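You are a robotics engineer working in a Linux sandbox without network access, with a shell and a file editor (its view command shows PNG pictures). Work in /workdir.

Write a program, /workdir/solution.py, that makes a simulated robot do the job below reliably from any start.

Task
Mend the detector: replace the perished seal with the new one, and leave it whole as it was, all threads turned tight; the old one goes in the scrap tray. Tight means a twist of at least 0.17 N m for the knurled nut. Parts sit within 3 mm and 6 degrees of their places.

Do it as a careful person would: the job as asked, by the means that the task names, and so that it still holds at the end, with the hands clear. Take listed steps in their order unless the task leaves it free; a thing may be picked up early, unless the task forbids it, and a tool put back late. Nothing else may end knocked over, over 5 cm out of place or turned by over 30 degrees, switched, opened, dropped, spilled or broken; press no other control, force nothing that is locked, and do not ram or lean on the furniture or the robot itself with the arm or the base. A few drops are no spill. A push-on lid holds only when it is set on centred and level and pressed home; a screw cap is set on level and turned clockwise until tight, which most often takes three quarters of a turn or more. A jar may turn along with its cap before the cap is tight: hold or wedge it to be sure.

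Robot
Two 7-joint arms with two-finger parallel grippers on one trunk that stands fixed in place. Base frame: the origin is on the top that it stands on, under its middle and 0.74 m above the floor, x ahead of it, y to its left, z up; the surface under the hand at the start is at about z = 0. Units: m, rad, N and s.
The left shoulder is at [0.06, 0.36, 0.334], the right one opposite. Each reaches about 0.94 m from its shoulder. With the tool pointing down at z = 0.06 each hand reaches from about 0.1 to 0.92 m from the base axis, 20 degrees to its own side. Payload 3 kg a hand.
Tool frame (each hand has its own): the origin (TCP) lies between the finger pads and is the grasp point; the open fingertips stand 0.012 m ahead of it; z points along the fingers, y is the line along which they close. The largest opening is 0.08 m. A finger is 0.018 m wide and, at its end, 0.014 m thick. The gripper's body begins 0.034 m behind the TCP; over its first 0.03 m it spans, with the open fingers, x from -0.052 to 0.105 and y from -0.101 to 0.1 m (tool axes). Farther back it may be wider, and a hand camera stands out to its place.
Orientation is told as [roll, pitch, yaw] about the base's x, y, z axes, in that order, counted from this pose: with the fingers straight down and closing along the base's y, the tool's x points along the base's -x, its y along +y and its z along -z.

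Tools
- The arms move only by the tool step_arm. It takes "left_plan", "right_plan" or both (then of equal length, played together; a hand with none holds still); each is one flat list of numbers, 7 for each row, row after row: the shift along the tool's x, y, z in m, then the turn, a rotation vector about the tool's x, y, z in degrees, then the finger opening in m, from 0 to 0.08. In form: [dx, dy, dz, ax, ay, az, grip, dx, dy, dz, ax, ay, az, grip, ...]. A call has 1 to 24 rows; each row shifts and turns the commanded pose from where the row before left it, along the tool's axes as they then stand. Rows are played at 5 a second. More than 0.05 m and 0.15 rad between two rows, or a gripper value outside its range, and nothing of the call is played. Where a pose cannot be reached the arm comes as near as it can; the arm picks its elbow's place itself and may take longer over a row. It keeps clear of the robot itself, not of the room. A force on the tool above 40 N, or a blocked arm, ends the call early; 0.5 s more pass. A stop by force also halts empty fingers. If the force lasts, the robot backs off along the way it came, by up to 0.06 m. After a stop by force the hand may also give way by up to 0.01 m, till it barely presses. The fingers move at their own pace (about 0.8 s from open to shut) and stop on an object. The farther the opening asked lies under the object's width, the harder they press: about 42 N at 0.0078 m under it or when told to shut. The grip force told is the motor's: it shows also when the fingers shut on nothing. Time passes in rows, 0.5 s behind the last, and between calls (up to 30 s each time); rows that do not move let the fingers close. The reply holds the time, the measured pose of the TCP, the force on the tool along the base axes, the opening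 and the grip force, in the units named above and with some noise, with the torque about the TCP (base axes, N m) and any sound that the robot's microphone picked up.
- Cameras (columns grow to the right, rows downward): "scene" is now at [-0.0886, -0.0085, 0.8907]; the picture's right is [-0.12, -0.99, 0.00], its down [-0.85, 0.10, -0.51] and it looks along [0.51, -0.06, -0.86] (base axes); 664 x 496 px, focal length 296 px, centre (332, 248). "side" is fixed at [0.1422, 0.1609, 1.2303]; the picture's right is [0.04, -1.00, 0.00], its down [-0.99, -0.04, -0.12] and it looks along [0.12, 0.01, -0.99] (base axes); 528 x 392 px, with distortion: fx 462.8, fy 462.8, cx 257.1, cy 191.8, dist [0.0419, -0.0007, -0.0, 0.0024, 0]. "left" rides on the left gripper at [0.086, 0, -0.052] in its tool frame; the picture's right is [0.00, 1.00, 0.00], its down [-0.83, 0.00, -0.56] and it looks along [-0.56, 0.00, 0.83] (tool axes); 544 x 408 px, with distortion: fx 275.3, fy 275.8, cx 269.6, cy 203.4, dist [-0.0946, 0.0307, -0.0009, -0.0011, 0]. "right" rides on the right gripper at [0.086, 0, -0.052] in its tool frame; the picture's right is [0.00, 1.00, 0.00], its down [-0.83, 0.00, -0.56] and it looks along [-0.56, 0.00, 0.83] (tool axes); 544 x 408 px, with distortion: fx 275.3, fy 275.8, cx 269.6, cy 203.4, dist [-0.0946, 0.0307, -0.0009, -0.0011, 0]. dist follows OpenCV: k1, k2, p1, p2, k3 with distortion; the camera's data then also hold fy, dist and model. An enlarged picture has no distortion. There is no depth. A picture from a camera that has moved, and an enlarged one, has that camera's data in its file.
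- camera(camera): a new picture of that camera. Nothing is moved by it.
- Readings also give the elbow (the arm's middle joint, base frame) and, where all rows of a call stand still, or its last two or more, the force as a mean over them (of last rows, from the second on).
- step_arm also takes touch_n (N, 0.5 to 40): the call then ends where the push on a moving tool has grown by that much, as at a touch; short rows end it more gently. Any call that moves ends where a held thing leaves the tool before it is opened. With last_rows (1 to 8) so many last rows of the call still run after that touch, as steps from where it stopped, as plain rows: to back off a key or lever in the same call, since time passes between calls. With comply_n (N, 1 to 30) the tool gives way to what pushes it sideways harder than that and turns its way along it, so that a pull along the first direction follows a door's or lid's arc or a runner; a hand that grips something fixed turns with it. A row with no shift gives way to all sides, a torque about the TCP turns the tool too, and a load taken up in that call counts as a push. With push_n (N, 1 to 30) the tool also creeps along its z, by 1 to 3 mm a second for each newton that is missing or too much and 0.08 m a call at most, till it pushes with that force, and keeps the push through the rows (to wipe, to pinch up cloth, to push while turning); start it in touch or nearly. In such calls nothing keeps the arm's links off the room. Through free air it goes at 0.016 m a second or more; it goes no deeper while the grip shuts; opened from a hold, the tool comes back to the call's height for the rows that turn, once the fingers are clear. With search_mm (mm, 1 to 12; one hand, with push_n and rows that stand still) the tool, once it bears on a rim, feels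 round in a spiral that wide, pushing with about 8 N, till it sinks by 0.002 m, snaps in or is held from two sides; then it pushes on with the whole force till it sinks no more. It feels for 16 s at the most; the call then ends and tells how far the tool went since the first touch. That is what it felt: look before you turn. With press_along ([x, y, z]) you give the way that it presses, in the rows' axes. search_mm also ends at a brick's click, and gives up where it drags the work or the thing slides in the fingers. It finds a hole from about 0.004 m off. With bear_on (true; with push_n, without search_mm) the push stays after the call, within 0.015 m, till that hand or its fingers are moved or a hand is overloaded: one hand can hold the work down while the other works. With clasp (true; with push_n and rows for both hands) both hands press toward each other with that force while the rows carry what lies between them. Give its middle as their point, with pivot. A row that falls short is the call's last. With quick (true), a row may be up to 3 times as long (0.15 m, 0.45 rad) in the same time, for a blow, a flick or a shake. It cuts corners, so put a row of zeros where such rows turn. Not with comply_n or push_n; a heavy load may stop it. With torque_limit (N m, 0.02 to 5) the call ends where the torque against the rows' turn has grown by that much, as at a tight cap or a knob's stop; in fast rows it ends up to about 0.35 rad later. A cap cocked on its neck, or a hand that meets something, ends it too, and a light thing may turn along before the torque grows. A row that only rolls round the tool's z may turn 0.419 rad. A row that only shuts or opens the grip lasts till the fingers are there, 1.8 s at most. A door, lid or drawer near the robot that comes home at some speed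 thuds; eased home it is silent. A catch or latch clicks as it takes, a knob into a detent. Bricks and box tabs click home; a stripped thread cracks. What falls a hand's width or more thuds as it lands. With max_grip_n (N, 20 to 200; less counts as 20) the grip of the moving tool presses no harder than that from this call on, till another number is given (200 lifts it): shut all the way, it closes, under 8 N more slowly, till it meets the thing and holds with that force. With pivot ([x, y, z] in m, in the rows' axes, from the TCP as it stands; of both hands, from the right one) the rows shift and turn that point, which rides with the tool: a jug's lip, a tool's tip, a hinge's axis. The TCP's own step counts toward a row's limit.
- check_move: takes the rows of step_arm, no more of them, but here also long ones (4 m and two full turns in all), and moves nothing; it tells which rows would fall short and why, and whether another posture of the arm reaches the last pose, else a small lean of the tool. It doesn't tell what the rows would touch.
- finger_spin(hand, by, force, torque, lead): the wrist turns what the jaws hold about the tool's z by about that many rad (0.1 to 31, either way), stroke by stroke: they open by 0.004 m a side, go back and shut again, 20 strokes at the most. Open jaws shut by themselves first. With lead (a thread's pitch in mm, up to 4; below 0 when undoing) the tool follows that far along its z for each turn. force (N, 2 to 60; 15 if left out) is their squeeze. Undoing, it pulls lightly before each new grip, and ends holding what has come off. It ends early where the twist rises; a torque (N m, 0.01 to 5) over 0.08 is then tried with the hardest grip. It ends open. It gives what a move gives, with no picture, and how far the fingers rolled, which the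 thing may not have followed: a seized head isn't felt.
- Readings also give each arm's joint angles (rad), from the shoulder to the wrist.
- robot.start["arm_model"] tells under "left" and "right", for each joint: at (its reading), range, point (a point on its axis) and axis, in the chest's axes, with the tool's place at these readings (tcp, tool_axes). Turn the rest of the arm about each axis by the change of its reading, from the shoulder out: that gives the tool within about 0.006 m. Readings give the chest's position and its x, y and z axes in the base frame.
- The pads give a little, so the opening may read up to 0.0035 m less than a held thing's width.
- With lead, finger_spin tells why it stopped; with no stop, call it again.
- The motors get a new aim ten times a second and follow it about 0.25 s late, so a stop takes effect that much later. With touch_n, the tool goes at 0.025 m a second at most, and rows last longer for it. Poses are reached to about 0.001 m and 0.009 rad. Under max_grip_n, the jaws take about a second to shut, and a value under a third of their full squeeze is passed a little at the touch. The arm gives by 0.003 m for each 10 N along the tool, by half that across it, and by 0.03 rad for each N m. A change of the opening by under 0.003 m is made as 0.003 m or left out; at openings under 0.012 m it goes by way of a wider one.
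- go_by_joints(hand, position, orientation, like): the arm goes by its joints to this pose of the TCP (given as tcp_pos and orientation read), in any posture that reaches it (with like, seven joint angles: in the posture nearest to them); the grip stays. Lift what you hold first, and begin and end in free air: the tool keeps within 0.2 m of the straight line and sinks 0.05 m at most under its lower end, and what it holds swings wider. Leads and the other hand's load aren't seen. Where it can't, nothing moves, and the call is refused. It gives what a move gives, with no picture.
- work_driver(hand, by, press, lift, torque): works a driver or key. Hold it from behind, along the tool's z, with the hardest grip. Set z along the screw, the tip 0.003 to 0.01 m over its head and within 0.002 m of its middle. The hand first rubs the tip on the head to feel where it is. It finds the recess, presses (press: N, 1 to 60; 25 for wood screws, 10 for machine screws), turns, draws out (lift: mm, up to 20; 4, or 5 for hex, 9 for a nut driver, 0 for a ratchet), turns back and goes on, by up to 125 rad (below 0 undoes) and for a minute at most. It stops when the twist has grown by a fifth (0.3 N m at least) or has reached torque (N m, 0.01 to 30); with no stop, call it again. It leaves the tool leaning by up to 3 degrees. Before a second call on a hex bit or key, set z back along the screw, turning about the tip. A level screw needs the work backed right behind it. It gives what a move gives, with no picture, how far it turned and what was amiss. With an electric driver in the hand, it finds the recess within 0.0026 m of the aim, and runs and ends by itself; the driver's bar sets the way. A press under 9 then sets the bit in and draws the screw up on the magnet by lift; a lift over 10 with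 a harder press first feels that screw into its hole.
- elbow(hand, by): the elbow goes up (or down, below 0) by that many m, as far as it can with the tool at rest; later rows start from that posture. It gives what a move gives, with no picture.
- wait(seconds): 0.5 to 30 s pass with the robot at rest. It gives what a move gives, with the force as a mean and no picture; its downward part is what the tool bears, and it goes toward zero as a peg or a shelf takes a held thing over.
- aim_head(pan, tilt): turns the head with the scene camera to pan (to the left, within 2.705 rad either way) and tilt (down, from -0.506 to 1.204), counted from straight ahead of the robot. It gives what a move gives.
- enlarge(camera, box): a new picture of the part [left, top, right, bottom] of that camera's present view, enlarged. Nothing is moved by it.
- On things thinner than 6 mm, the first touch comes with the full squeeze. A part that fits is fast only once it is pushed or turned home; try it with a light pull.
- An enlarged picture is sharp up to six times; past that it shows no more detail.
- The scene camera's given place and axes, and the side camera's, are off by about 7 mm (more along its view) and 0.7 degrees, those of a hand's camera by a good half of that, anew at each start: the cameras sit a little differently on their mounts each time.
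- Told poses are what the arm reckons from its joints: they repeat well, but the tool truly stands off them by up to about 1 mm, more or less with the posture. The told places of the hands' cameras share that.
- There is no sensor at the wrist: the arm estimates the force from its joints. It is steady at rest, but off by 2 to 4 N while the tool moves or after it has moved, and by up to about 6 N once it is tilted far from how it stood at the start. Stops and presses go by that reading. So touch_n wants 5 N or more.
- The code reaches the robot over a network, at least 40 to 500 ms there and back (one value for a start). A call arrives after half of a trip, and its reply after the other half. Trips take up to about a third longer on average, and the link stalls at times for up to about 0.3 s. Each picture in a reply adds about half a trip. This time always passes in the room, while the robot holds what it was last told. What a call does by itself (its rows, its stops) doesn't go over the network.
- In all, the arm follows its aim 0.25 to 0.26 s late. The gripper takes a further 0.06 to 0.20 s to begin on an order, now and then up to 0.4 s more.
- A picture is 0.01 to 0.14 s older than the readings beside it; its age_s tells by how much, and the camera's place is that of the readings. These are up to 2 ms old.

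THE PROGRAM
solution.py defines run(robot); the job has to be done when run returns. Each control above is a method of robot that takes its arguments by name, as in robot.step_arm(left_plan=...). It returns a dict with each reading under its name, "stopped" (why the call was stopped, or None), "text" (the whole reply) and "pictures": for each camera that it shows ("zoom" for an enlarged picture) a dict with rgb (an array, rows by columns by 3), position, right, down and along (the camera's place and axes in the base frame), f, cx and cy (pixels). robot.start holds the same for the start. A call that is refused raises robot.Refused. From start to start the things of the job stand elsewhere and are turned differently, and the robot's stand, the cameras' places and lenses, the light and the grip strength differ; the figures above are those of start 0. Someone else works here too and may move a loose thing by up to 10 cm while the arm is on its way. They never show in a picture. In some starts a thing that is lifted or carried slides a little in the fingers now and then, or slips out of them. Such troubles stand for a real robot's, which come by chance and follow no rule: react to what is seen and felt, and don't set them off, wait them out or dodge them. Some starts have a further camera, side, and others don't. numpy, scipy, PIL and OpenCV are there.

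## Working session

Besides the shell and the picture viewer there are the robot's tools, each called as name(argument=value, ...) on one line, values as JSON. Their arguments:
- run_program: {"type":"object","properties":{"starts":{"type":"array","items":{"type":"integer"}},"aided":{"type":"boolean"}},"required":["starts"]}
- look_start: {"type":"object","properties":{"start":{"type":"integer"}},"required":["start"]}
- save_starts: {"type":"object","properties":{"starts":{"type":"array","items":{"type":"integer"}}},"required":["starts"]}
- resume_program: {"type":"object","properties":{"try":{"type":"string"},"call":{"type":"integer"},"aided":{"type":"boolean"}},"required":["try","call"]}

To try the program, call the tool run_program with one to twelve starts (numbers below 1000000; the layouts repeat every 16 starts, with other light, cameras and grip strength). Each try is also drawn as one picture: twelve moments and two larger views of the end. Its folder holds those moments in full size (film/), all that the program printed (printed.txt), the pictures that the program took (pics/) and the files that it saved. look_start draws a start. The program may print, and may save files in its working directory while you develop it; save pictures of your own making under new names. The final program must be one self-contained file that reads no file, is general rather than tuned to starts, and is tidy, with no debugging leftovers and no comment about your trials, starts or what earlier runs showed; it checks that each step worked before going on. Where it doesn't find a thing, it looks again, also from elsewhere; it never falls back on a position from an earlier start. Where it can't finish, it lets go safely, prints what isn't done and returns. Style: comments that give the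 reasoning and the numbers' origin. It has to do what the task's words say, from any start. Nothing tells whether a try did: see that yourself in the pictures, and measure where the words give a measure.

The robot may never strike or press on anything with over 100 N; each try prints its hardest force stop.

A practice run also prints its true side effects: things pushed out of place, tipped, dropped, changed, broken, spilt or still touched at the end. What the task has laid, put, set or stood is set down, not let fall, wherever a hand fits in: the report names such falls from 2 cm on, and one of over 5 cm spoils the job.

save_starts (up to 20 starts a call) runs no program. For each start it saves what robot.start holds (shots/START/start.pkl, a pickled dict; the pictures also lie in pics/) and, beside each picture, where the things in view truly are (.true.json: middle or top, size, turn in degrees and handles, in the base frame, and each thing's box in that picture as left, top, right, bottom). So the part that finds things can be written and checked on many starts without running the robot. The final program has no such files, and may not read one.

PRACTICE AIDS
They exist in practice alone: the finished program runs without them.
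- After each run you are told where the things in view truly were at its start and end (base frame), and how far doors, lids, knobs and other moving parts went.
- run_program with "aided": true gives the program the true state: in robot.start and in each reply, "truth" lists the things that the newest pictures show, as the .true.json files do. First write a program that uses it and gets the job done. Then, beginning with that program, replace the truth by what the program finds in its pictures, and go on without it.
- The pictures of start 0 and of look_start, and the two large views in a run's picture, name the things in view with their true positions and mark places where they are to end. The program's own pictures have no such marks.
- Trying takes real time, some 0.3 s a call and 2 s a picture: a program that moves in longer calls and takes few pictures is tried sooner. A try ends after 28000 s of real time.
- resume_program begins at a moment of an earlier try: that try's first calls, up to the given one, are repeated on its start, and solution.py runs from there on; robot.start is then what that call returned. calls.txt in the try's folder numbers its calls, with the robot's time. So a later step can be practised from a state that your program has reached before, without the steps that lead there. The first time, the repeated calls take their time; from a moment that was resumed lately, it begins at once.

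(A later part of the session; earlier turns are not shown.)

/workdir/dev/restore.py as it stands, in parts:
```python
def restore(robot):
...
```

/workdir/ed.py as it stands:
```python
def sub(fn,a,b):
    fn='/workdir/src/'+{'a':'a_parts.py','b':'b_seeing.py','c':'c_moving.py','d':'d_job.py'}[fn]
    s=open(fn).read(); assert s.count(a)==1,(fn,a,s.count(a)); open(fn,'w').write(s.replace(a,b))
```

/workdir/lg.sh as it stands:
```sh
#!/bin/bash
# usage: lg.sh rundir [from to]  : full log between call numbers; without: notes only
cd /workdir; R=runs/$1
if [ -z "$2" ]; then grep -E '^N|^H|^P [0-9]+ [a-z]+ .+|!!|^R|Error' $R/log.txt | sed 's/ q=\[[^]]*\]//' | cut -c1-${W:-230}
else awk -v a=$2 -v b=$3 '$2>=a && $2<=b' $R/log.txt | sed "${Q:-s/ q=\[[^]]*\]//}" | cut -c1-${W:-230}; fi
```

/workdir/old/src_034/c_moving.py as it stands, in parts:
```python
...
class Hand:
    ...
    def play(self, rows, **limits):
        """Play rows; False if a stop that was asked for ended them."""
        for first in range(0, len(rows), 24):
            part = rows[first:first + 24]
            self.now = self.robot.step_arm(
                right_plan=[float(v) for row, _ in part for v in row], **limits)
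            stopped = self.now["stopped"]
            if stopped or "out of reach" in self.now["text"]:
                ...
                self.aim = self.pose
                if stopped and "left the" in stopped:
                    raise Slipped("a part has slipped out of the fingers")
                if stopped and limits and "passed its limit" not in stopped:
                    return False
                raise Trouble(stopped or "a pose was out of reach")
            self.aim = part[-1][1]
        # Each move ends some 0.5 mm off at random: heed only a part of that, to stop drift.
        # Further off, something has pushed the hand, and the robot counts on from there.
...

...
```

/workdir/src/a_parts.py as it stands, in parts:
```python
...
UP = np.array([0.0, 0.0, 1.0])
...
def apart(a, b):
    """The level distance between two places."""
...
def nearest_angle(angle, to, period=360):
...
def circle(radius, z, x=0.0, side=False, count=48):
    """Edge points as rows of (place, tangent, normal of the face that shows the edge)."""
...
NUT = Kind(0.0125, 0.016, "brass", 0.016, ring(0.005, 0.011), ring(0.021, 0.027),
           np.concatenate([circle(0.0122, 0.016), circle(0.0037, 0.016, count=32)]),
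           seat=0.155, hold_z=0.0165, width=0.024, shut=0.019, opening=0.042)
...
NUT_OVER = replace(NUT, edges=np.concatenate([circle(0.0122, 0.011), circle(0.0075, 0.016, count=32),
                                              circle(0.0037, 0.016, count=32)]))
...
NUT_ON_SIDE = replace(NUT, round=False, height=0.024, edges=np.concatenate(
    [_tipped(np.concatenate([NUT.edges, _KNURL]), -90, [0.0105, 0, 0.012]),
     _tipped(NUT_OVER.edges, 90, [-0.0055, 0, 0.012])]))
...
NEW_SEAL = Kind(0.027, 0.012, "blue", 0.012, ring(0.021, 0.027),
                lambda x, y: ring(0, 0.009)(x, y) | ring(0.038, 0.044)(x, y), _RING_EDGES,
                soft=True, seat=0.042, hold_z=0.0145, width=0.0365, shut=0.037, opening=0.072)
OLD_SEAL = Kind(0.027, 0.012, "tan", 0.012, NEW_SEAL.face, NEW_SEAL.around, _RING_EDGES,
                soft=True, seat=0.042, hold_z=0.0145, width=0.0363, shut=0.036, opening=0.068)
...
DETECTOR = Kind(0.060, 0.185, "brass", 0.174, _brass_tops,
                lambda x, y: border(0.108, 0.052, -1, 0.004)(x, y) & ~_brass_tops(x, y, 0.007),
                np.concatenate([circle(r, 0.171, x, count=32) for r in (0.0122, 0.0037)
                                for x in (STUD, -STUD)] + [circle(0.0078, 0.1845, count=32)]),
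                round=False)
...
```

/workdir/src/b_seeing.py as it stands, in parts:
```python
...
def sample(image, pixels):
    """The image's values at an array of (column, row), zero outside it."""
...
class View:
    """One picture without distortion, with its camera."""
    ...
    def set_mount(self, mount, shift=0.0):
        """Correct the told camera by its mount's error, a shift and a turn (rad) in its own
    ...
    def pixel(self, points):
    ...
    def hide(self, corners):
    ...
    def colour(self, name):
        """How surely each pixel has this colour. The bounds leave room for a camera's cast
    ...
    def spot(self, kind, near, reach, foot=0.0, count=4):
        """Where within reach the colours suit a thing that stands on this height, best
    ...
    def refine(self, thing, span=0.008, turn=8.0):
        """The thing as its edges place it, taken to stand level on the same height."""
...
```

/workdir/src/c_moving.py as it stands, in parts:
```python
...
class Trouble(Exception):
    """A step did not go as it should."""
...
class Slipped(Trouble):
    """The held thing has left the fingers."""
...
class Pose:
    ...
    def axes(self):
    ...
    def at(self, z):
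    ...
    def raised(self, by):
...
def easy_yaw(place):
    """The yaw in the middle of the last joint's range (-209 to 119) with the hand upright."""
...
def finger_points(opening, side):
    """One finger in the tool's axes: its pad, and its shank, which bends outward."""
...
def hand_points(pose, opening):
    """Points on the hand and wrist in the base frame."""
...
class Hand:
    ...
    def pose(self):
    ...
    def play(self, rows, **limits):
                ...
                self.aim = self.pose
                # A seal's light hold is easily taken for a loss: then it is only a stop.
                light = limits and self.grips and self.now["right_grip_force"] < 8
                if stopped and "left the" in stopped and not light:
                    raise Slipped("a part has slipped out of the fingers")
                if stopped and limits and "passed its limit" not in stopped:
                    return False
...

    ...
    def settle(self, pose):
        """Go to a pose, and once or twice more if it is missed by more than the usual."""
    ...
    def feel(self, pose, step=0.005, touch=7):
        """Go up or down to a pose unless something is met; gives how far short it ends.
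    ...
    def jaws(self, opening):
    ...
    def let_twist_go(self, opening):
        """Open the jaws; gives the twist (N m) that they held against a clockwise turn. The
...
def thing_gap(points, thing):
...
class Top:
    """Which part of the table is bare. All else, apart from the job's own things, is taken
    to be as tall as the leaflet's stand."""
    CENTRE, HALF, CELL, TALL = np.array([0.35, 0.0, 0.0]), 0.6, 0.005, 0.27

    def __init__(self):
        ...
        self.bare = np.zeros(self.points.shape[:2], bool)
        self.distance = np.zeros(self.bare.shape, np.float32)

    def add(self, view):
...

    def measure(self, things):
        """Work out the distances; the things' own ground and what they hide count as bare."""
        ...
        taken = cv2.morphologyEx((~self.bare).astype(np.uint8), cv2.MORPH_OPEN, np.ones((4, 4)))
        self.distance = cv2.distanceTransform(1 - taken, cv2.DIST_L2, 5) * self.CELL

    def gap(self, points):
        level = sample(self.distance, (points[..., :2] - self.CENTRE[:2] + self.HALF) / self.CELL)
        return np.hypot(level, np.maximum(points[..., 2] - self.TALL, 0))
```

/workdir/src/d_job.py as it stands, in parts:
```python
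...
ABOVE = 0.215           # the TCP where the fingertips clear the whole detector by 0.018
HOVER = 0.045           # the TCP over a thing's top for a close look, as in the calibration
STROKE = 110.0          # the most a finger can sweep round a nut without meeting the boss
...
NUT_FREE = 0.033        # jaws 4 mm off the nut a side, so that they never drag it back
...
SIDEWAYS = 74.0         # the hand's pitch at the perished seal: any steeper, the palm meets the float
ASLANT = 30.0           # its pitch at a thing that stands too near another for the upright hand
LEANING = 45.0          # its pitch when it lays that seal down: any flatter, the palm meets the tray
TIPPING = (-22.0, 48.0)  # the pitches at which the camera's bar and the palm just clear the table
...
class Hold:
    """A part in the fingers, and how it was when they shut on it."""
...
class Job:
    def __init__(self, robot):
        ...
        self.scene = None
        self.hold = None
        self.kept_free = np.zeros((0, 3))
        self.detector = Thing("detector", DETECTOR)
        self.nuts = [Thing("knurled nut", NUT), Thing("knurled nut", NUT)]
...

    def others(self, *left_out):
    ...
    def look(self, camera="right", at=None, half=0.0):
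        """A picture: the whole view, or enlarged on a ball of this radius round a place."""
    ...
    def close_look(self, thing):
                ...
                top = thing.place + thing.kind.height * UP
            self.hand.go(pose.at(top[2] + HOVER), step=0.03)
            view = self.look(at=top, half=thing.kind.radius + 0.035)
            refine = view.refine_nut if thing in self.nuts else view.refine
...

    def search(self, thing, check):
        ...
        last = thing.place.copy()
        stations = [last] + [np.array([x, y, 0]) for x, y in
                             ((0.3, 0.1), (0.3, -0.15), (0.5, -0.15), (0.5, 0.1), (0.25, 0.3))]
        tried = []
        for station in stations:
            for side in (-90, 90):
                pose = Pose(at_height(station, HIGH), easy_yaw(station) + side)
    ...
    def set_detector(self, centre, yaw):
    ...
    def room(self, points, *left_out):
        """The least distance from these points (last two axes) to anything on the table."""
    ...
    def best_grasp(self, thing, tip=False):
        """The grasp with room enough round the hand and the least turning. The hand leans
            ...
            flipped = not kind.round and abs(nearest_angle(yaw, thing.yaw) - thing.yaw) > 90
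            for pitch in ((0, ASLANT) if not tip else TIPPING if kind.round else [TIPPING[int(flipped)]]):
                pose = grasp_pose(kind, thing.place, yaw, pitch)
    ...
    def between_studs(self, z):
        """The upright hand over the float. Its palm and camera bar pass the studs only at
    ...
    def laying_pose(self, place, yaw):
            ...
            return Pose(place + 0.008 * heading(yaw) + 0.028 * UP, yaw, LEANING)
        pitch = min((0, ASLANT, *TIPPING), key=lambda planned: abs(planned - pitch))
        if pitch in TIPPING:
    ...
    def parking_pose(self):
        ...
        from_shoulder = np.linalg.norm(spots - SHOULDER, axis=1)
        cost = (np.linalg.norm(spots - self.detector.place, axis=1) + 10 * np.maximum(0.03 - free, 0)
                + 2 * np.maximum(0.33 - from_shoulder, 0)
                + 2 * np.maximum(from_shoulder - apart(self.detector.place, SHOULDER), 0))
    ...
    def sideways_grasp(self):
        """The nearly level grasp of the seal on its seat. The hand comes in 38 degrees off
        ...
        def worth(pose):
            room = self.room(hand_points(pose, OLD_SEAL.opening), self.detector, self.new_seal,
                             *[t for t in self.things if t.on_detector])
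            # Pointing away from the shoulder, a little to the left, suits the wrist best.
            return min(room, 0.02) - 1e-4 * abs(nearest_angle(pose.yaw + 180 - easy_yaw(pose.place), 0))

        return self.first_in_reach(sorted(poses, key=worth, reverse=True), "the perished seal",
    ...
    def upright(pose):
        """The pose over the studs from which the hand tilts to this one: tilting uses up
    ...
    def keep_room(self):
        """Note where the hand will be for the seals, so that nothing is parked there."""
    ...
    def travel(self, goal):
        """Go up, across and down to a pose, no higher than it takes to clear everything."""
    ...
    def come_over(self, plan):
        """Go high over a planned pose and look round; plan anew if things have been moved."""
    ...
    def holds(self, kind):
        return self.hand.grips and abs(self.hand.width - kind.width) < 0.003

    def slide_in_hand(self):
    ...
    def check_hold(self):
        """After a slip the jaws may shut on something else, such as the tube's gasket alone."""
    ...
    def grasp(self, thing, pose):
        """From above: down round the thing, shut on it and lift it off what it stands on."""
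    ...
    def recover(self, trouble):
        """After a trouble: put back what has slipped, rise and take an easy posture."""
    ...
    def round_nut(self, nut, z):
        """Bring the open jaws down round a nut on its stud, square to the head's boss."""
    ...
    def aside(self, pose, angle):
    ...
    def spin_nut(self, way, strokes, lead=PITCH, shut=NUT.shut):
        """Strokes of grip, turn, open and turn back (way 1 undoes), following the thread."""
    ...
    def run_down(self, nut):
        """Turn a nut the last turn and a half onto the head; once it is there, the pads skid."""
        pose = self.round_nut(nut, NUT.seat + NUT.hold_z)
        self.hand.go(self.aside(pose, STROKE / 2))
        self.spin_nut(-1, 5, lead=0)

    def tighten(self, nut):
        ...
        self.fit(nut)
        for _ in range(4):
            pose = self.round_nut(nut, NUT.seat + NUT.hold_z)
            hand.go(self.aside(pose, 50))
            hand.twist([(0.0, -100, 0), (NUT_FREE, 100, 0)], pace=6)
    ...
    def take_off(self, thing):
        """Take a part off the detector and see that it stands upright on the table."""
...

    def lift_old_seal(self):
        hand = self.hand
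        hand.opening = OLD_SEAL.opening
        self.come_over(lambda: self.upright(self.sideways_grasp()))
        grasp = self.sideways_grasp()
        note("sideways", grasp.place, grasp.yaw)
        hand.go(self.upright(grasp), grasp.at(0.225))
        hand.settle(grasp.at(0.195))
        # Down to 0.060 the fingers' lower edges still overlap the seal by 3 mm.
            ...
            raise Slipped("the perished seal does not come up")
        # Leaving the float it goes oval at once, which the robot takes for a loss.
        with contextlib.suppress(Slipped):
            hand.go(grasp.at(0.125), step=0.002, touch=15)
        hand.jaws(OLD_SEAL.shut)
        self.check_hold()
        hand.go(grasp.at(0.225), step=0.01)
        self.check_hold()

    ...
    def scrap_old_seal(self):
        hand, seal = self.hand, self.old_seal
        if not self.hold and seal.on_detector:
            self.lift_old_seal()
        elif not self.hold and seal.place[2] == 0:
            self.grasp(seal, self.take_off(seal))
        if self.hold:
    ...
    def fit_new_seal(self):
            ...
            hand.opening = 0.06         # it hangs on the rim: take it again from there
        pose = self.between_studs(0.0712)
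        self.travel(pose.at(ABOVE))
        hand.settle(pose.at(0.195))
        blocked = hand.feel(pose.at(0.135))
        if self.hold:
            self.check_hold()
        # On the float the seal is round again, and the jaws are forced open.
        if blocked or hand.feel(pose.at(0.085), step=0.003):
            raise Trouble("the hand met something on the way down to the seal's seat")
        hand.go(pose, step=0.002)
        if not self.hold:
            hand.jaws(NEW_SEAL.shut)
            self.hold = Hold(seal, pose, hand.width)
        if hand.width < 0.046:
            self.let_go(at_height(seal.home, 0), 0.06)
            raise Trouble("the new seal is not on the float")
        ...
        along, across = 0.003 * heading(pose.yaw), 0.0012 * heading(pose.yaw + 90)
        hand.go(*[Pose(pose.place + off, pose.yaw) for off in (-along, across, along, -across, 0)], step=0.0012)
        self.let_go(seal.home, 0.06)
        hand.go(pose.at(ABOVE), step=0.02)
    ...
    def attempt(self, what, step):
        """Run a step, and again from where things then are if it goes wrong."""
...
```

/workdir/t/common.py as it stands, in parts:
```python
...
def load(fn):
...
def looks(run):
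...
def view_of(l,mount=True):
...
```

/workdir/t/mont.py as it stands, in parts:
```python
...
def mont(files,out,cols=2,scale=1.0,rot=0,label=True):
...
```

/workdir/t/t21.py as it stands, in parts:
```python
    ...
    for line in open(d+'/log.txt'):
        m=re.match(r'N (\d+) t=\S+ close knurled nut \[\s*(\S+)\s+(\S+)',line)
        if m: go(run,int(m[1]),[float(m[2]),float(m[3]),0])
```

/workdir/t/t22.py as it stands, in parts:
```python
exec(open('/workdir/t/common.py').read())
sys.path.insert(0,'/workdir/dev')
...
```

```bash
cd /workdir && for s in 5 10; do echo == $s; ./lg.sh 041_start$s | sed -n '/STEP vent head on/,/STEP first nut snug/p' | grep -v 'moved?' | sed 's/; the commanded.*is now the measured one//' | cut -c1-210; done
```

```text
== 5
N 222 t=421.9 STEP vent head on
N 228 t=428.1 close vent head [ 0.5347 -0.0856  0.    ] (([ 0.5345 -0.0855  0.    ] 75.42 0.9637 ))
m 235 t=437.6 8 [534.8 -85.5 47.8] [-0.2 0.1 75.7] F[1.6 -0.6 -1.3] Mz=-0.02 w=44.1 gf=0.0 {'touch_n': 15} !! stopped in row 8 (right hand): the held thing left the tool 
N 235 t=437.6 TROUBLE a part has slipped out of the fingers
P 236 right head[538 -86 21]y-105
H 236 vent head [-0.4 -3.1 34.8] tilt 0 w 44.1
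N 241 t=450.5 STEP vent head on
N 247 t=456.2 close vent head [ 0.5345 -0.0855  0.    ] (([ 0.5373 -0.0868  0.    ] 75.34 0.9682 ))
P 256 right head[335 140 220]y-90
H 256 vent head [-0.7 -0.4 2.7] tilt 0 w 51.5
N 256 t=469.4 depth vent head 2.274 0.8814
N 261 t=477.7 above vent head 0.003626
m 262 t=483.6 2 [335.0 138.8 161.8] [-0.1 -0.4 90.4] F[1.8 1.4 1.2] Mz=0.00 w=51.1 gf=43.1 {'push_n': 8, 'search_mm': 4} !! stopped in row 2 (right hand): it sank and bears again, or is held from two sides; the
N 262 t=483.6 seated vent head [ 0.     -0.0008  0.0035]
P 265 right tube[336 140 94] head[335 139 164]y-90
N 265 t=485.7 sits vent head [-0.3761 -0.9769  0.    ] 0.5692 0.8606 0.8392
N 265 t=485.7 STEP second nut on
N 271 t=490.9 close knurled nut [0.1855 0.1889 0.    ] (([0.1849 0.189  0.    ] 0 0.825 ))
m 277 t=498.0 8 [184.4 188.6 44.7] [0.0 0.0 122.2] F[0.6 -0.8 -1.3] Mz=-0.23 w=19.4 gf=0.0 {'touch_n': 15} !! stopped in row 7 (right hand): the held thing left the tool 
N 277 t=498.0 TROUBLE a part has slipped out of the fingers
P 278 right nut[182 188 8]
H 278 knurled nut [-0.8 2.4 28.2] tilt 0 w 19.4
N 283 t=510.7 STEP second nut on
N 289 t=517.0 close knurled nut [0.1849 0.189  0.    ] (([0.1827 0.1869 0.    ] 0 0.85 ))
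m 297 t=527.1 6 [249.6 184.3 215.0] [0.3 0.2 132.2] F[1.3 -0.9 -0.3] Mz=-0.13 w=18.9 gf=0.0  !! stopped in row 3 (right hand): the held thing left the tool !! ['heard: thud']
N 297 t=527.1 TROUBLE a part has slipped out of the fingers
P 298 right nut[228 181 11]t42
H 298 knurled nut [-12.9 17.2 195.5] tilt 42 w 18.9
N 302 t=532.6 STEP second nut on
P 306 right gasket[337 140 136] nut[229 180 11]t48
N 311 t=541.3 close knurled nut [0.2277 0.1796 0.    ] (([0.2295 0.1789 0.    ] 8.477 0.5615 SIDE))
P 322 right nut[480 -111 223]t103
H 322 knurled nut [2.6 1.5 -0.1] tilt 103 w 25.2
N 322 t=556.0 park knurled nut [ 0.485  -0.1104  0.0165] 15.43
N 325 t=563.0 above knurled nut -0.0019
P 331 right nut[477 -108 13]t90
N 333 t=571.7 close knurled nut [ 0.485  -0.1104  0.    ] (([ 0.4789 -0.1097  0.    ] 158.4 0.8562 SIDE))
P 344 right nut[161 193 221]t20
H 344 knurled nut [-2.1 0.0 0.3] tilt 20 w 23.8
N 344 t=589.7 park knurled nut [0.16   0.1896 0.0165] 64.69
N 347 t=597.2 above knurled nut -0.0021
P 353 right nut[160 190 8]
P 355 right nut[140 126 8]
N 355 t=605.0 close knurled nut [0.16   0.1896 0.    ] ()
N 362 t=611.4 search knurled nut (([0.1397 0.1271 0.    ] 1.0) ([0.1422 0.1297 0.    ] 0.998468))
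N 368 t=619.4 close knurled nut [0.1422 0.1297 0.    ] (([0.14   0.1258 0.    ] 0 0.85 ))
P 378 right nut[334 181 207]
H 378 knurled nut [-0.7 0.0 -0.1] tilt 0 w 23.8
N 378 t=633.6 depth knurled nut -0.34 0.6961
N 383 t=639.7 above knurled nut 0.00044
N 383 t=639.7 seated knurled nut [0.0002 0.0001 0.0004]
P 397 right nut[335 181 164]
N 397 t=704.9 sits knurled nut [-0.0402 -0.4893  0.    ] 0 0.675 1
N 397 t=704.9 STEP first nut on
N 403 t=710.4 close knurled nut [0.4347 0.0143 0.    ] (([0.4347 0.0147 0.    ] 0 0.85 ))
P 414 right nut[335 99 206]
H 414 knurled nut [-0.7 0.1 -0.1] tilt 0 w 23.8
N 414 t=723.3 depth knurled nut -0.4085 0.5864
N 417 t=727.8 above knurled nut 0.0008085
N 417 t=727.8 seated knurled nut [0.0001 0.0003 0.0008]
P 431 right nut[335 99 163]
N 431 t=794.1 sits knurled nut [-0.2132 -0.2068  0.    ] 0 0.65 1
N 431 t=794.1 STEP first nut snug
== 10
N 232 t=443.9 STEP vent head on
N 238 t=450.9 close vent head [0.1851 0.1904 0.    ] (([0.1856 0.1906 0.    ] 32.44 0.8903 ))
P 247 right head[335 141 218]y-90 tray[394 -249 11]y-51
H 247 vent head [-0.6 0.5 4.8] tilt 0 w 51.5
N 247 t=464.2 depth vent head 4.686 0.8471
N 250 t=470.1 above vent head 0.0001137
N 250 t=470.1 seated vent head [0.0005 0.0001 0.0001]
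P 253 right head[335 140 164]y-90
N 253 t=472.5 sits vent head [0.5042 0.4437 0.    ] -0.0946 0.8308 0.8141
N 253 t=472.5 STEP second nut on
P 259 right tray[394 -249 11]y-51
N 259 t=478.5 close knurled nut [0.1863 0.09   0.    ] (([0.1853 0.0905 0.    ] 0 0.6 ))
m 266 t=488.2 5 [185.1 90.8 168.0] [-0.1 -0.1 59.2] F[-0.8 -0.4 -3.3] Mz=-0.12 w=18.2 gf=0.0  !! stopped in row 4 (right hand): the held thing left the tool 
N 266 t=488.2 TROUBLE a part has slipped out of the fingers
P 267 right nut[193 79 8]
H 267 knurled nut [6.4 -12.5 151.5] tilt 0 w 18.2
N 271 t=497.8 STEP second nut on
P 277 right tray[394 -249 11]y-51
N 277 t=503.9 close knurled nut [0.1853 0.0905 0.    ] (([0.1941 0.0793 0.    ] 0 0.6615 ))
N 283 t=509.5 close knurled nut [0.1941 0.0793 0.    ] (([0.1936 0.0785 0.    ] 0 0.7375 ))
P 293 right nut[335 181 206]
H 293 knurled nut [-0.5 0.5 0.7] tilt 0 w 23.8
N 293 t=523.0 depth knurled nut -0.07299 0.8235
N 296 t=527.7 above knurled nut 0.000473
N 296 t=527.7 seated knurled nut [ 0.     -0.0001  0.0005]
P 310 right nut[335 181 163]
N 310 t=595.4 sits knurled nut [-0.7211  0.5027  0.    ] 0 0.8688 1
N 310 t=595.4 STEP first nut on
P 314 right tray[394 -249 11]y-51
N 316 t=601.1 close knurled nut [ 0.3614 -0.0101  0.    ] (([ 0.3616 -0.0097  0.    ] 0 0.75 ))
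P 325 right nut[335 99 206]
H 325 knurled nut [-0.4 0.6 0.0] tilt 0 w 24.1
N 325 t=612.9 depth knurled nut -0.3033 0.7883
N 328 t=617.8 above knurled nut 0.001203
N 328 t=617.8 seated knurled nut [ 0.0003 -0.      0.0012]
P 342 right nut[335 99 164]
N 342 t=683.6 sits knurled nut [-0.3943  0.7352  0.    ] 0 0.8301 1
N 342 t=683.6 STEP first nut snug
```

```bash
cd /workdir && for d in runs/034_* runs/041_*; do echo -n "${d#runs/}: "; grep -E '^H' $d/log.txt | grep -v perished | sed -E 's/^H ([0-9]+) (knurled |vent |sight )?([a-z]+) \[(\S+) (\S+) (\S+)\].*/\3 \6/' | awk '{ if ($1=="seal") t=4.5; else t=1.8; if ($2>t) printf "%s:%s ", $1,$2 }'; echo; done; grep -h "TROUBLE.*slipped" runs/0[23]*/log.txt | wc -l; grep -l "left the tool" runs/*/log.txt | wc -l
```

```text
034_start0: 
034_start10: nut:35.1 
034_start11: 
034_start12: 
034_start14: head:5.3 tube:5.5 head:7.0 head:7.0 head:7.6 head:8.2 nut:3.9 
034_start2: 
034_start4: 
034_start5: 
034_start6: 
034_start7: 
034_start8: 
034_start9: 
041_start1: 
041_start10: head:4.8 nut:151.5 
041_start11: nut:208.8 
041_start13: 
041_start15: 
041_start18: 
041_start22: 
041_start25: 
041_start26: 
041_start29: 
041_start3: 
041_start5: head:34.8 head:2.7 nut:28.2 nut:195.5 
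8
24
```

```bash
cd /workdir && cat > t/t23.py <<'E'
exec(open('/workdir/t/common.py').read())
import re
def hole(v,t):
    top=t.place+NUT.height*UP
    f=np.median(sample(v.light,v.pixel(top+circle(0.0058,0)[:,0])))
    i=sample(v.light,v.pixel(top+circle(0.0018,0)[:,0]))
    return '(%.2f %.2f)'%(f-np.median(i),f-np.percentile(i,25))
def go(run,n,p):
    l=[l for l in looks(run) if l['n']==n][0]; pic,v=view_of(l)
    tr=[t for t in l['truth'] if t['name']=='knurled nut']; tr=min(tr,key=lambda t:apart(t['centre'],p))
    if not tr.get('tilt'): return
    for c in v.spot(NUT,np.array(p),0.05)[:1]:
        a=v.refine(c); b=v.refine(replace(c,kind=NUT_OVER))
        s=max([v.refine(replace(c,kind=NUT_ON_SIDE,yaw=y),0.012).score for y in range(0,360,15)])
        print(run,n,tr['tilt'],'pitch %.0f up %.2f %s  over %.2f %s side %.2f'%(l['angles'][1],a.score,hole(v,a),b.score,hole(v,b),s))
for d in sorted(glob.glob('/workdir/runs/03[89]_*')+glob.glob('/workdir/runs/04*')):
    run=d.split('/')[-1]
    for line in open(d+'/log.txt'):
        m=re.match(r'N (\d+) t=\S+ close knurled nut \[\s*(\S+)\s+(\S+)',line)
        if m: go(run,int(m[1]),[float(m[2]),float(m[3]),0])
E
python3 t/t23.py
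```

```text
038_start10 27 180 pitch 0 up 0.79 (-0.39 -0.35)  over 0.69 (1.85 2.02) side 0.54
038_start10 33 180 pitch -22 up 0.38 (-0.54 -0.17)  over 0.44 (-0.54 -0.35) side 0.51
039_start10 27 180 pitch 0 up 0.73 (-0.27 0.10)  over 0.63 (1.80 2.12) side 0.60
039_start10 56 90 pitch -0 up 0.50 (0.30 0.95)  over 0.60 (-0.47 -0.30) side 0.79
039_start10 73 90 pitch 0 up 0.54 (-0.52 -0.44)  over 0.57 (-0.48 -0.39) side 0.85
039_start10 90 90 pitch 0 up 0.58 (-0.54 -0.49)  over 0.48 (-0.60 -0.48) side 0.83
039_start10 96 90 pitch 0 up 0.55 (0.67 0.69)  over 0.54 (-0.55 -0.41) side 0.85
039_start10 114 90 pitch 0 up 0.57 (-0.53 -0.49)  over 0.51 (-0.48 -0.38) side 0.85
039_start10 130 90 pitch 0 up 0.55 (-0.53 -0.48)  over 0.52 (-0.49 -0.37) side 0.83
040_start10 27 180 pitch 0 up 0.76 (-0.29 -0.01)  over 0.62 (2.00 2.39) side 0.58
040_start10 58 90 pitch 0 up 0.51 (-0.04 0.93)  over 0.37 (-0.00 0.02) side 0.92
041_start5 311 48 pitch 0 up 0.49 (-0.07 -0.01)  over 0.48 (0.12 0.24) side 0.57
041_start5 333 90 pitch 0 up 0.68 (0.56 0.74)  over 0.57 (-0.25 -0.20) side 0.86
```

```bash
cd /workdir && python3 - <<'E'
from ed import sub
# 1 false loss
sub('c','''                # A seal's light hold is easily taken for a loss: then it is only a stop.
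                light = limits and self.grips and self.now["right_grip_force"] < 8
                if stopped and "left the" in stopped and not light:
                    raise Slipped("a part has slipped out of the fingers")
''','''                if stopped and "left the" in stopped:
                    if not self.grips or self.now["right_grip_force"] > 15:
                        raise Slipped("a part has slipped out of the fingers")
                    # A seal that gives way is taken for a loss, and the jaws halt short of
                    # or past their aim. Opening them again, however little, would drop it.
                    self.opening = min(self.opening, self.width)
''')
sub('d','''        # Leaving the float it goes oval at once, which the robot takes for a loss.
        with contextlib.suppress(Slipped):
            hand.go(grasp.at(0.125), step=0.002, touch=15)
        hand.jaws(OLD_SEAL.shut)
        self.check_hold()
        hand.go(grasp.at(0.225), step=0.01)
''','''        hand.feel(grasp.at(0.13), step=0.002, touch=15)     # off the float it goes oval at once
        self.check_hold()
        hand.go(grasp.at(0.225), step=0.01)
''')
sub('d','''        return self.hand.grips and abs(self.hand.width - kind.width) < 0.003
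''','''        least = kind.width - (0.012 if kind.soft else 0.003)
        return self.hand.grips and least < self.hand.width < kind.width + 0.003
''')
# 3 table outline
sub('c','''    """Which part of the table is bare. All else, apart from the job's own things, is taken
    to be as tall as the leaflet's stand."""''','''    """Which part of the table is bare. All else on it, apart from the job's own things, is
    taken to be as tall as the leaflet's stand. Beyond its edge there may be a wall."""''')
sub('c','''        self.distance = np.zeros(self.bare.shape, np.float32)
''','''        self.from_taken = self.from_edge = np.zeros(self.bare.shape, np.float32)
''')
sub('c','''        self.distance = cv2.distanceTransform(1 - taken, cv2.DIST_L2, 5) * self.CELL

    def gap(self, points):
        level = sample(self.distance, (points[..., :2] - self.CENTRE[:2] + self.HALF) / self.CELL)
        return np.hypot(level, np.maximum(points[..., 2] - self.TALL, 0))
''','''        self.from_taken = cv2.distanceTransform(1 - taken, cv2.DIST_L2, 5) * self.CELL
        # The table is the hull of the largest bare patch; the floor may have its colour.
        patches, _ = cv2.findContours((self.from_taken > 0.015).astype(np.uint8),
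                                      cv2.RETR_EXTERNAL, cv2.CHAIN_APPROX_SIMPLE)
        table = cv2.fillConvexPoly(0 * taken, cv2.convexHull(max(patches, key=cv2.contourArea)), 1)
        self.from_edge = cv2.distanceTransform(table, cv2.DIST_L2, 5) * self.CELL

    def cells(self, points):
        return (points[..., :2] - self.CENTRE[:2] + self.HALF) / self.CELL

    def gap(self, points):
        return np.hypot(sample(self.from_taken, self.cells(points)),
                        np.maximum(points[..., 2] - self.TALL, 0))

    def inside(self, points):
        """How far these points lie inside the table's edge."""
        return sample(self.from_edge, self.cells(points))
''')
E
cat > t/job.py <<'E'
exec(open('/workdir/t/common.py').read())
def note(*a): pass
class FakeRobot:
    class Refused(Exception): pass
    def __init__(s): s.start={'right_tcp_pos':[.3,0,.3],'right_joint angles':[0]*7,'right_orientation':[0,0,1.],'right_grip_width':.08}
    def check_move(s,**k): return {'text':''}
def rebuild(run,n=None):
    L=looks(run); job=Job(FakeRobot())
    k=[i for i,l in enumerate(L) if l['things']][0]; last=L[k] if n is None else [l for l in L if l['n']<=n][-1]
    th=last['things']; job.set_detector(np.array(th[0][1]),th[0][2])
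    job.things=[job.detector,job.head,job.tube,job.old_seal,*job.nuts,job.new_seal,job.tray]
    first=[l for l in L if len(l['things'])==8][0]
    for t,(nm,p,y) in zip(job.things,first['things']): t.place,t.yaw=np.array(p),y
    R=[l for l in L[:k] if l['camera']=='right']; S=[l for l in L[:k] if l['camera']=='scene']
    sh=[l['shift'] for l in L if l['camera']=='scene'][-1]
    for l in (S[-1],R[0],R[-1]):
        pic=load(l['file']); v=View(pic,l['table'])
        if l['camera']=='right':
            v.set_mount(np.array(L[k]['mount'])); pose=Pose(np.array(l['place']),*l['angles'])
            for piece in finger_points(l['width'],1)+finger_points(l['width'],-1): v.hide(piece@pose.axes.T+pose.place)
        else:
            v.set_mount(np.zeros(6),job.detector.place-v.refine(v.spot(DETECTOR,job.detector.place,.05)[0]).place)
        job.top.add(v)
    job.top.measure(job.things)
    for t,(nm,p,y) in zip(job.things,th): t.place,t.yaw=np.array(p),y
    return job
def topmap(job,marks=()):
    t=job.top; im=np.zeros(t.bare.shape+(3,),np.uint8); im[t.from_taken>0]=(150,150,150); im[t.from_edge>0,1]+=50; im[t.from_edge>0.1,2]+=90
    for th in job.things: im[thing_gap(t.points,th)<=(0.001 if th.place[2]<1 else 0)]=(255,0,0)
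    im=cv2.resize(im,None,fx=1.7,fy=1.7,interpolation=cv2.INTER_NEAREST)
    for p,c in marks: cv2.circle(im,tuple(int(v*1.7) for v in t.cells(np.array(p))),1,c,-1)
    return Image.fromarray(np.ascontiguousarray(im.transpose(1,0,2)[::-1,::-1]))
E
cat > t/t24.py <<'E'
exec(open('/workdir/t/job.py').read())
ims=[]
for r in sorted(glob.glob('/workdir/runs/041_*'))+[f'/workdir/runs/034_start{s}' for s in (0,4,7,8,12,14)]:
    r=r.split('/')[-1]; j=rebuild(r); im=topmap(j); 
    from PIL import ImageDraw; ImageDraw.Draw(im).text((3,3),r,fill=(255,255,0)); ims.append(im)
mont(ims,'/tmp/m.png',5,0.75)
E
python3 t/t24.py
```

```text
(no output)
```

View /tmp/m.png

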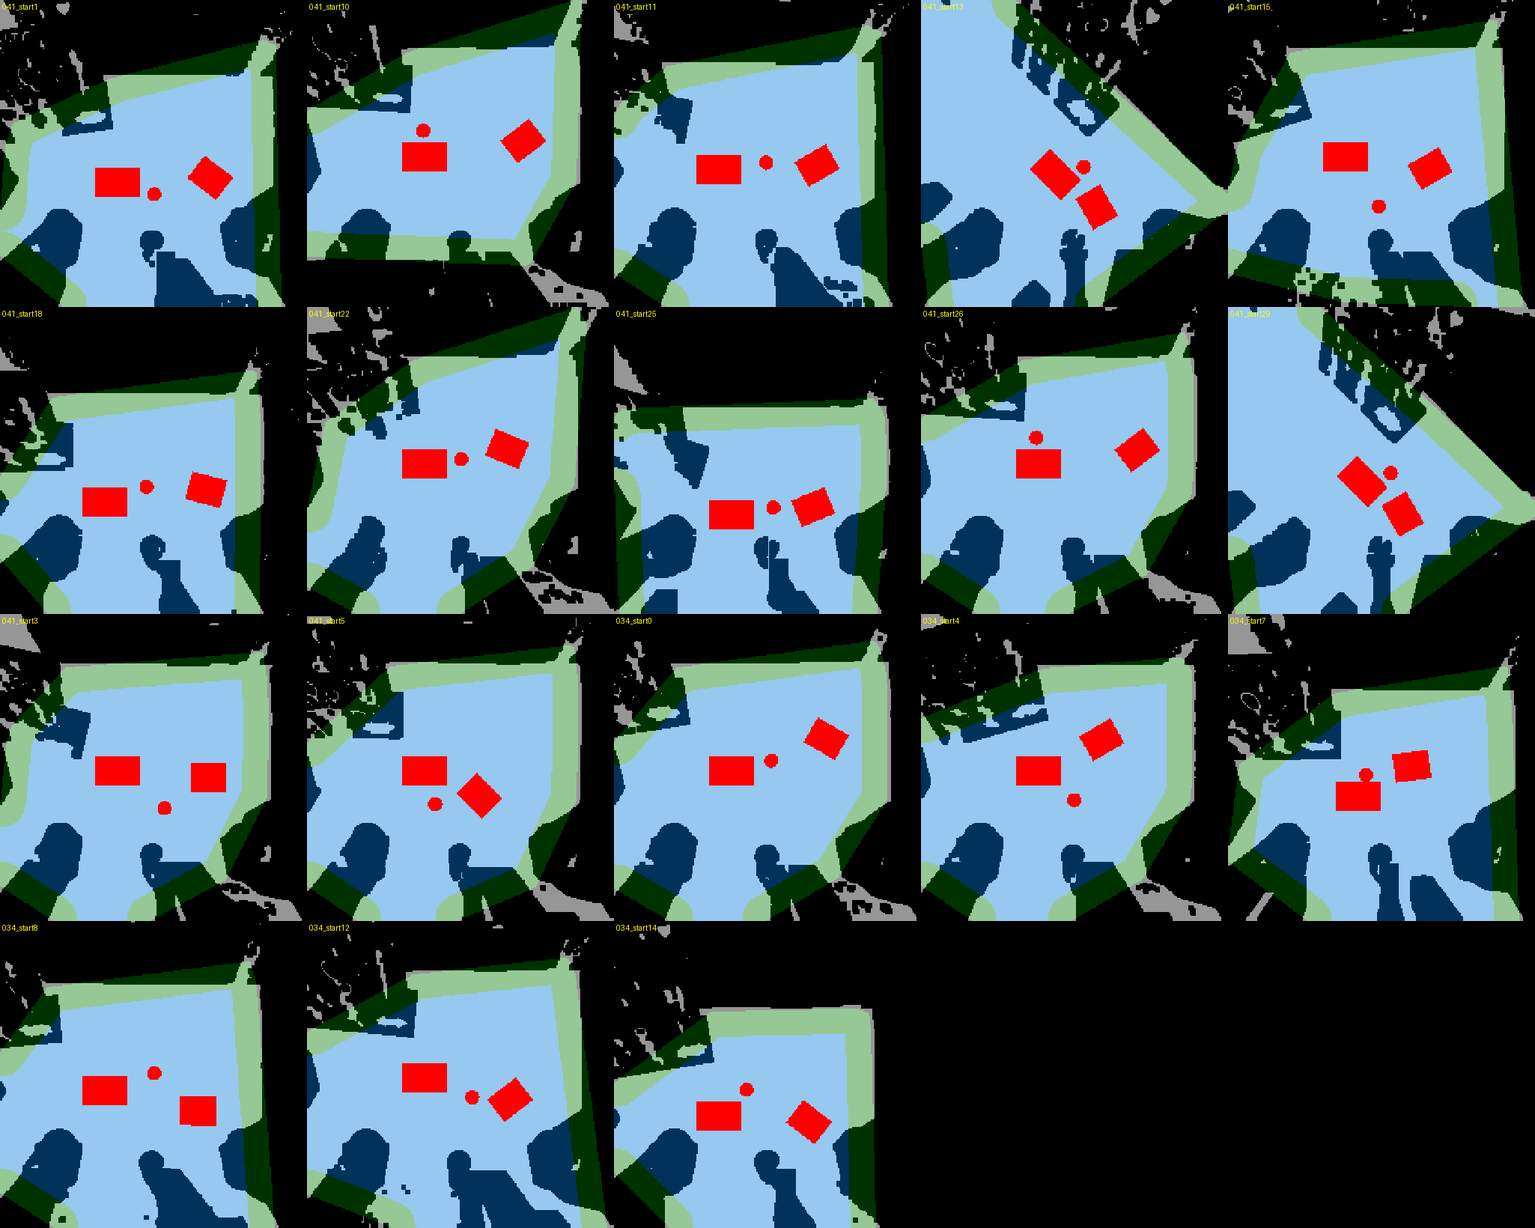

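```bash
cd /workdir && python3 - <<'E'
from ed import sub
sub('c','''        # The table is the hull of the largest bare patch; the floor may have its colour.
        patches, _ = cv2.findContours((self.from_taken > 0.015).astype(np.uint8),
                                      cv2.RETR_EXTERNAL, cv2.CHAIN_APPROX_SIMPLE)
        table = cv2.fillConvexPoly(0 * taken, cv2.convexHull(max(patches, key=cv2.contourArea)), 1)
        self.from_edge = cv2.distanceTransform(table, cv2.DIST_L2, 5) * self.CELL
''','''        # The table is the hull of the largest broad patch: other things may have its colour.
        patches, _ = cv2.findContours((self.from_taken > 0.05).astype(np.uint8),
                                      cv2.RETR_EXTERNAL, cv2.CHAIN_APPROX_SIMPLE)
        hull = cv2.fillConvexPoly(0 * taken, cv2.convexHull(max(patches, key=cv2.contourArea)), 1)
        self.middle = (cv2.distanceTransform(hull, cv2.DIST_L2, 5) * self.CELL > 0.06).astype(np.float32)
''')
sub('c','''        self.from_taken = self.from_edge = np.zeros''','''        self.from_taken = self.middle = np.zeros''')
sub('c','''    def inside(self, points):
        """How far these points lie inside the table's edge."""
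        return sample(self.from_edge, self.cells(points))
''','''    def inland(self, points):
        """Whether the hand, 0.11 in radius, can turn over these points within the table's edge."""
        return sample(self.middle, self.cells(points)) > 0.5
''')
sub('d','''        stations = [last] + [np.array([x, y, 0]) for x, y in
                             ((0.3, 0.1), (0.3, -0.15), (0.5, -0.15), (0.5, 0.1), (0.25, 0.3))]
        tried = []
        for station in stations:
''','''        stations = [last] + [np.array([x, y, 0]) for x, y in
                             ((0.3, 0.1), (0.3, -0.15), (0.45, -0.1), (0.45, 0.1), (0.25, 0.3))]
        tried = []
        for station in filter(self.top.inland, stations):
''')
sub('d','''        cost = (np.linalg.norm(spots - self.detector.place, axis=1) + 10 * np.maximum(0.03 - free, 0)
''','''        cost = (np.linalg.norm(spots - self.detector.place, axis=1) + 20 * np.maximum(0.03 - free, 0)
                + 0.3 * ~self.top.inland(spots)
''')
# aslant
sub('d','''ASLANT = 30.0           # its pitch at a thing that stands too near another for the upright hand
''','''ASLANT = (-15.0, 25.0, 42.0)    # pitches at a thing that is too near another for the upright hand
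''')
sub('d','''((0, ASLANT) if not tip''','''((0, *ASLANT) if not tip''')
sub('d','''min((0, ASLANT, *TIPPING)''','''min((0, *ASLANT, *TIPPING)''')
sub('d','''            self.hand.go(pose.at(top[2] + HOVER), step=0.03)
''','''            # Leaning back, the camera hangs lower and would see the top too flat.
            self.hand.go(pose.at(top[2] + HOVER * (2 if pose.pitch < -5 else 1)), step=0.03)
''')
# run down
sub('d','''        """Turn a nut the last turn and a half onto the head; once it is there, the pads skid."""
        pose = self.round_nut(nut, NUT.seat + NUT.hold_z)
        self.hand.go(self.aside(pose, STROKE / 2))
        self.spin_nut(-1, 5, lead=0)
''','''        """Turn a nut the rest of the way onto the head, where the twist rises from nothing.
        Slowly, since pads that skid fast over the knurl jolt the hand."""
        pose = self.round_nut(nut, NUT.seat + NUT.hold_z)
        for _ in range(12):
            self.hand.go(self.aside(pose, STROKE / 2))
            self.hand.twist([(NUT.shut, -STROKE, 0)], pace=5)
            twist = self.hand.let_twist_go(NUT_FREE)
            note("snug", twist)
            if twist > 0.06:
                return
''')
# sway
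sub('d','''        hand.go(*[Pose(pose.place + off, pose.yaw) for off in (-along, across, along, -across, 0)], step=0.0012)
''','''        for off in (-along, across, along, -across, 0):
            hand.go(Pose(pose.place + off, pose.yaw), step=0.001, touch=10)
''')
E
cat > t/t25.py <<'E'
exec(open('/workdir/t/job.py').read())
j=rebuild('041_start11',270)
nut=j.nuts[1]; c=j.detector.place
for parts in ('all','bare'):
  if parts=='bare': j.tube.place=np.array([.5,-.1,0]); j.head.place=np.array([.5,0,0])
  for dx in np.arange(0.045,0.125,0.01):
    s=''
    for dy in np.arange(0,0.16,0.01):
        nut.place=c+[dx,-dy,0.005 if dx<0.055 and dy<0.085 else 0]
        try: s+='%4d'%j.best_grasp(nut).pitch
        except OutOfReach: s+='   .'
    print('%.3f'%dx,s)
E
python3 t/t25.py
```

```text
0.045    .   .   .   .   .   .   .   .   . -15 -15   0   0   0   0   0
0.055    .   .   .   .   .   .   .   . -15 -15   0   0   0   0   0   0
0.065    .   .   .   .   .   . -15 -15 -15   0   0   0   0   0   0   0
0.075  -15 -15 -15 -15 -15 -15 -15 -15   0   0   0   0   0   0   0   0
0.085    0   0   0   0   0   0   0   0   0   0   0   0   0   0   0   0
0.095    0 -15 -15   0   0   0   0   0   0   0   0   0   0   0   0   0
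0.105    0   0   0   0   0   0   0   0   0   0   0   0   0   0   0   0
0.115    0   0   0   0   0   0   0   0   0   0   0   0   0   0   0   0
0.045    .   .   .   .   .   . -15 -15   0   0   0   0   0   0   0   0
0.055    .   .   .   .   .   .   .  42   0   0   0   0   0   0   0   0
0.065  -15 -15 -15 -15  42  42  42   0   0   0   0   0   0   0   0   0
0.075    0   0   0   0   0   0   0   0   0   0   0   0   0   0   0   0
0.085    0   0   0   0   0   0   0   0   0   0   0   0   0   0   0   0
0.095    0 -15   0   0   0   0   0   0   0   0   0   0   0   0   0   0
0.105    0   0   0   0   0   0   0   0   0   0   0   0   0   0   0   0
0.115    0   0   0   0   0   0   0   0   0   0   0   0   0   0   0   0
```

```bash
cd /workdir && python3 - <<'E'
from ed import sub
sub('d','''            room = self.room(hand_points(pose, OLD_SEAL.opening), self.detector, self.new_seal,
                             *[t for t in self.things if t.on_detector])
            # Pointing away from the shoulder, a little to the left, suits the wrist best.
            return min(room, 0.02) - 1e-4 * abs(nearest_angle(pose.yaw + 180 - easy_yaw(pose.place), 0))
''','''            room = self.room(hand_points(pose, OLD_SEAL.opening), *[t for t in self.things if t is not self.tray])
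            note("worth", pose.yaw, room)
            # Pointing away from the shoulder, a little to the left, suits the wrist best.
            return min(room, 0.012) - 5e-5 * abs(nearest_angle(pose.yaw + 180 - easy_yaw(pose.place), 0))
''')
sub('d','''    def lift_old_seal(self):
        hand = self.hand
        hand.opening = OLD_SEAL.opening
        self.come_over(lambda: self.upright(self.sideways_grasp()))
        grasp = self.sideways_grasp()
        note("sideways", grasp.place, grasp.yaw)
''','''    def clear_way(self, points):
        """Stand elsewhere what is loose on the table and near these points of the hand."""
        self.kept_free = np.concatenate([self.kept_free, points])
        for thing in self.others(self.detector, self.tray):
            if not thing.on_detector and thing_gap(points, thing).min() < 0.01:
                note("in the way", thing.name)
                self.grasp(thing, self.take_off(thing))
                self.take_off(thing)

    def come_down_over_float(self):
        """Go down with the upright hand until the palm is just over the float's top."""
        hand, pose = self.hand, self.between_studs(0.0712)
        self.travel(pose.at(ABOVE))
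        hand.settle(pose.at(0.195))
        blocked = hand.feel(pose.at(0.135))
        if self.hold:
            self.check_hold()
        if blocked or hand.feel(pose.at(0.085), step=0.003):
            raise Trouble("the hand met something on the way down to the seal's seat")
        hand.go(pose, step=0.002)
        return pose

    def lift_old_seal(self):
        hand = self.hand
        hand.opening = OLD_SEAL.opening
        if self.retries:                # if it has fallen back onto the float, the palm pushes it on
            hand.go(self.come_down_over_float().at(ABOVE), step=0.02)
        self.come_over(lambda: self.upright(self.sideways_grasp()))
        grasp = self.sideways_grasp()
        self.clear_way(hand_points(grasp, OLD_SEAL.opening))
        hand.opening = OLD_SEAL.opening
        self.travel(self.upright(grasp))
        if self.retries % 2:            # cocked on the spigot's rim, it is gripped 0.007 higher
            grasp = grasp.raised(0.007)
        note("sideways", grasp.place, grasp.yaw)
''')
sub('d','''        hand.go(self.upright(grasp), grasp.at(0.225))
''','''        hand.go(grasp.at(0.225))
''')
sub('d','''        pose = self.between_studs(0.0712)
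        self.travel(pose.at(ABOVE))
        hand.settle(pose.at(0.195))
        blocked = hand.feel(pose.at(0.135))
        if self.hold:
            self.check_hold()
        # On the float the seal is round again, and the jaws are forced open.
        if blocked or hand.feel(pose.at(0.085), step=0.003):
            raise Trouble("the hand met something on the way down to the seal's seat")
        hand.go(pose, step=0.002)
        if not self.hold:
            hand.jaws(NEW_SEAL.shut)
            self.hold = Hold(seal, pose, hand.width)
        if hand.width < 0.046:
''','''        pose = self.come_down_over_float()
        if not self.hold:
            hand.jaws(NEW_SEAL.shut)
            self.hold = Hold(seal, pose, hand.width)
        if hand.width < 0.046:          # on the float it is round again and forces the jaws open
''')
sub('d','''        hand, seal = self.hand, self.old_seal
        if not self.hold and seal.on_detector:
''','''        hand, seal = self.hand, self.old_seal
        if self.hold and self.hold.thing is not seal:
            self.take_off(self.hold.thing)
        if not self.hold and seal.on_detector:
''')
sub('d','''        for _ in range(4):
            try:
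                note("STEP", what)''','''        for self.retries in range(5):
            try:
                note("STEP", what)''')
sub('d','''        self.hold = None
        self.kept_free''','''        self.hold = None
        self.retries = 0        # of the present step
        self.kept_free''')
E
cat > exp/e7.py <<'E'
def run(robot):
    job=restore(robot); job.hold=None; job.hand.opening=0.068; job.keep_room()
    for job.retries in range(1,5):
        try:
            note("STEP"); job.scrap_old_seal(); break
        except Trouble as t:
            note("TROUBLE",t); job.look(); job.recover(t)
    job.attempt('new',job.fit_new_seal)
E
./mk.sh exp/e7.py 041_start18 168; sed -n 170,174p runs/041_start18/calls.txt
```

```text
170 427.8 s step_arm
171 429.6 s step_arm
172 433.3 s go_by_joints
173 433.9 s check_move
174 437.0 s step_arm
```

resume_program(try="041_start18", call=172, aided=true)

```text
start 18: the program ran to its end; ended at 829 s after 209 calls; force stops 3, the hardest at 47 N; side effects: none; picture: runs/042_start18/film.png
truly, at the start (base frame, m): detector float middle [0.185, 0.19, 0.073], turned -90.0 degrees; seal middle [0.247, 0.027, 0.006], turned -32.0 degrees; sight tube middle [0.185, 0.19, 0.094], turned -90.0 degrees; vent head middle [0.185, 0.19, 0.164], turned -90.0 degrees; knurled nut middle [0.185, 0.231, 0.163], turned -90.0 degrees; knurled nut middle [0.185, 0.149, 0.163], turned -90.0 degrees; perished seal middle [0.185, 0.19, 0.048], turned -90.0 degrees; scrap tray top [0.235, -0.208, 0.004], turned -103.0 degrees; leaflet middle [0.391, 0.514, 0.133], turned -89.0 degrees
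truly, at the end (base frame, m): detector float middle [0.185, 0.19, 0.073], turned -89.0 degrees; seal middle [0.184, 0.19, 0.11], turned -6.0 degrees; sight tube middle [0.41, 0.115, 0.04], turned -103.0 degrees; top gasket middle [0.41, 0.115, 0.082], turned -103.0 degrees; vent head middle [0.435, -0.01, 0.021], turned -92.0 degrees; knurled nut middle [0.36, 0.065, 0.008], turned 76.0 degrees; knurled nut middle [0.335, 0.115, 0.008], turned 90.0 degrees; perished seal middle [0.179, 0.195, 0.088], turned -107.0 degrees; scrap tray top [0.235, -0.208, 0.004], turned -103.0 degrees; leaflet middle [0.391, 0.514, 0.133], turned -89.0 degrees; scrap tray middle [0.235, -0.208, 0.011], turned -103.0 degrees
new: the hand met something on the way down to the seal's seat
new: the hand met something on the way down to the seal's seat
new: the hand met something on the way down to the seal's seat
new: the hand met something on the way down to the seal's seat
new: the hand met something on the way down to the seal's seat
```

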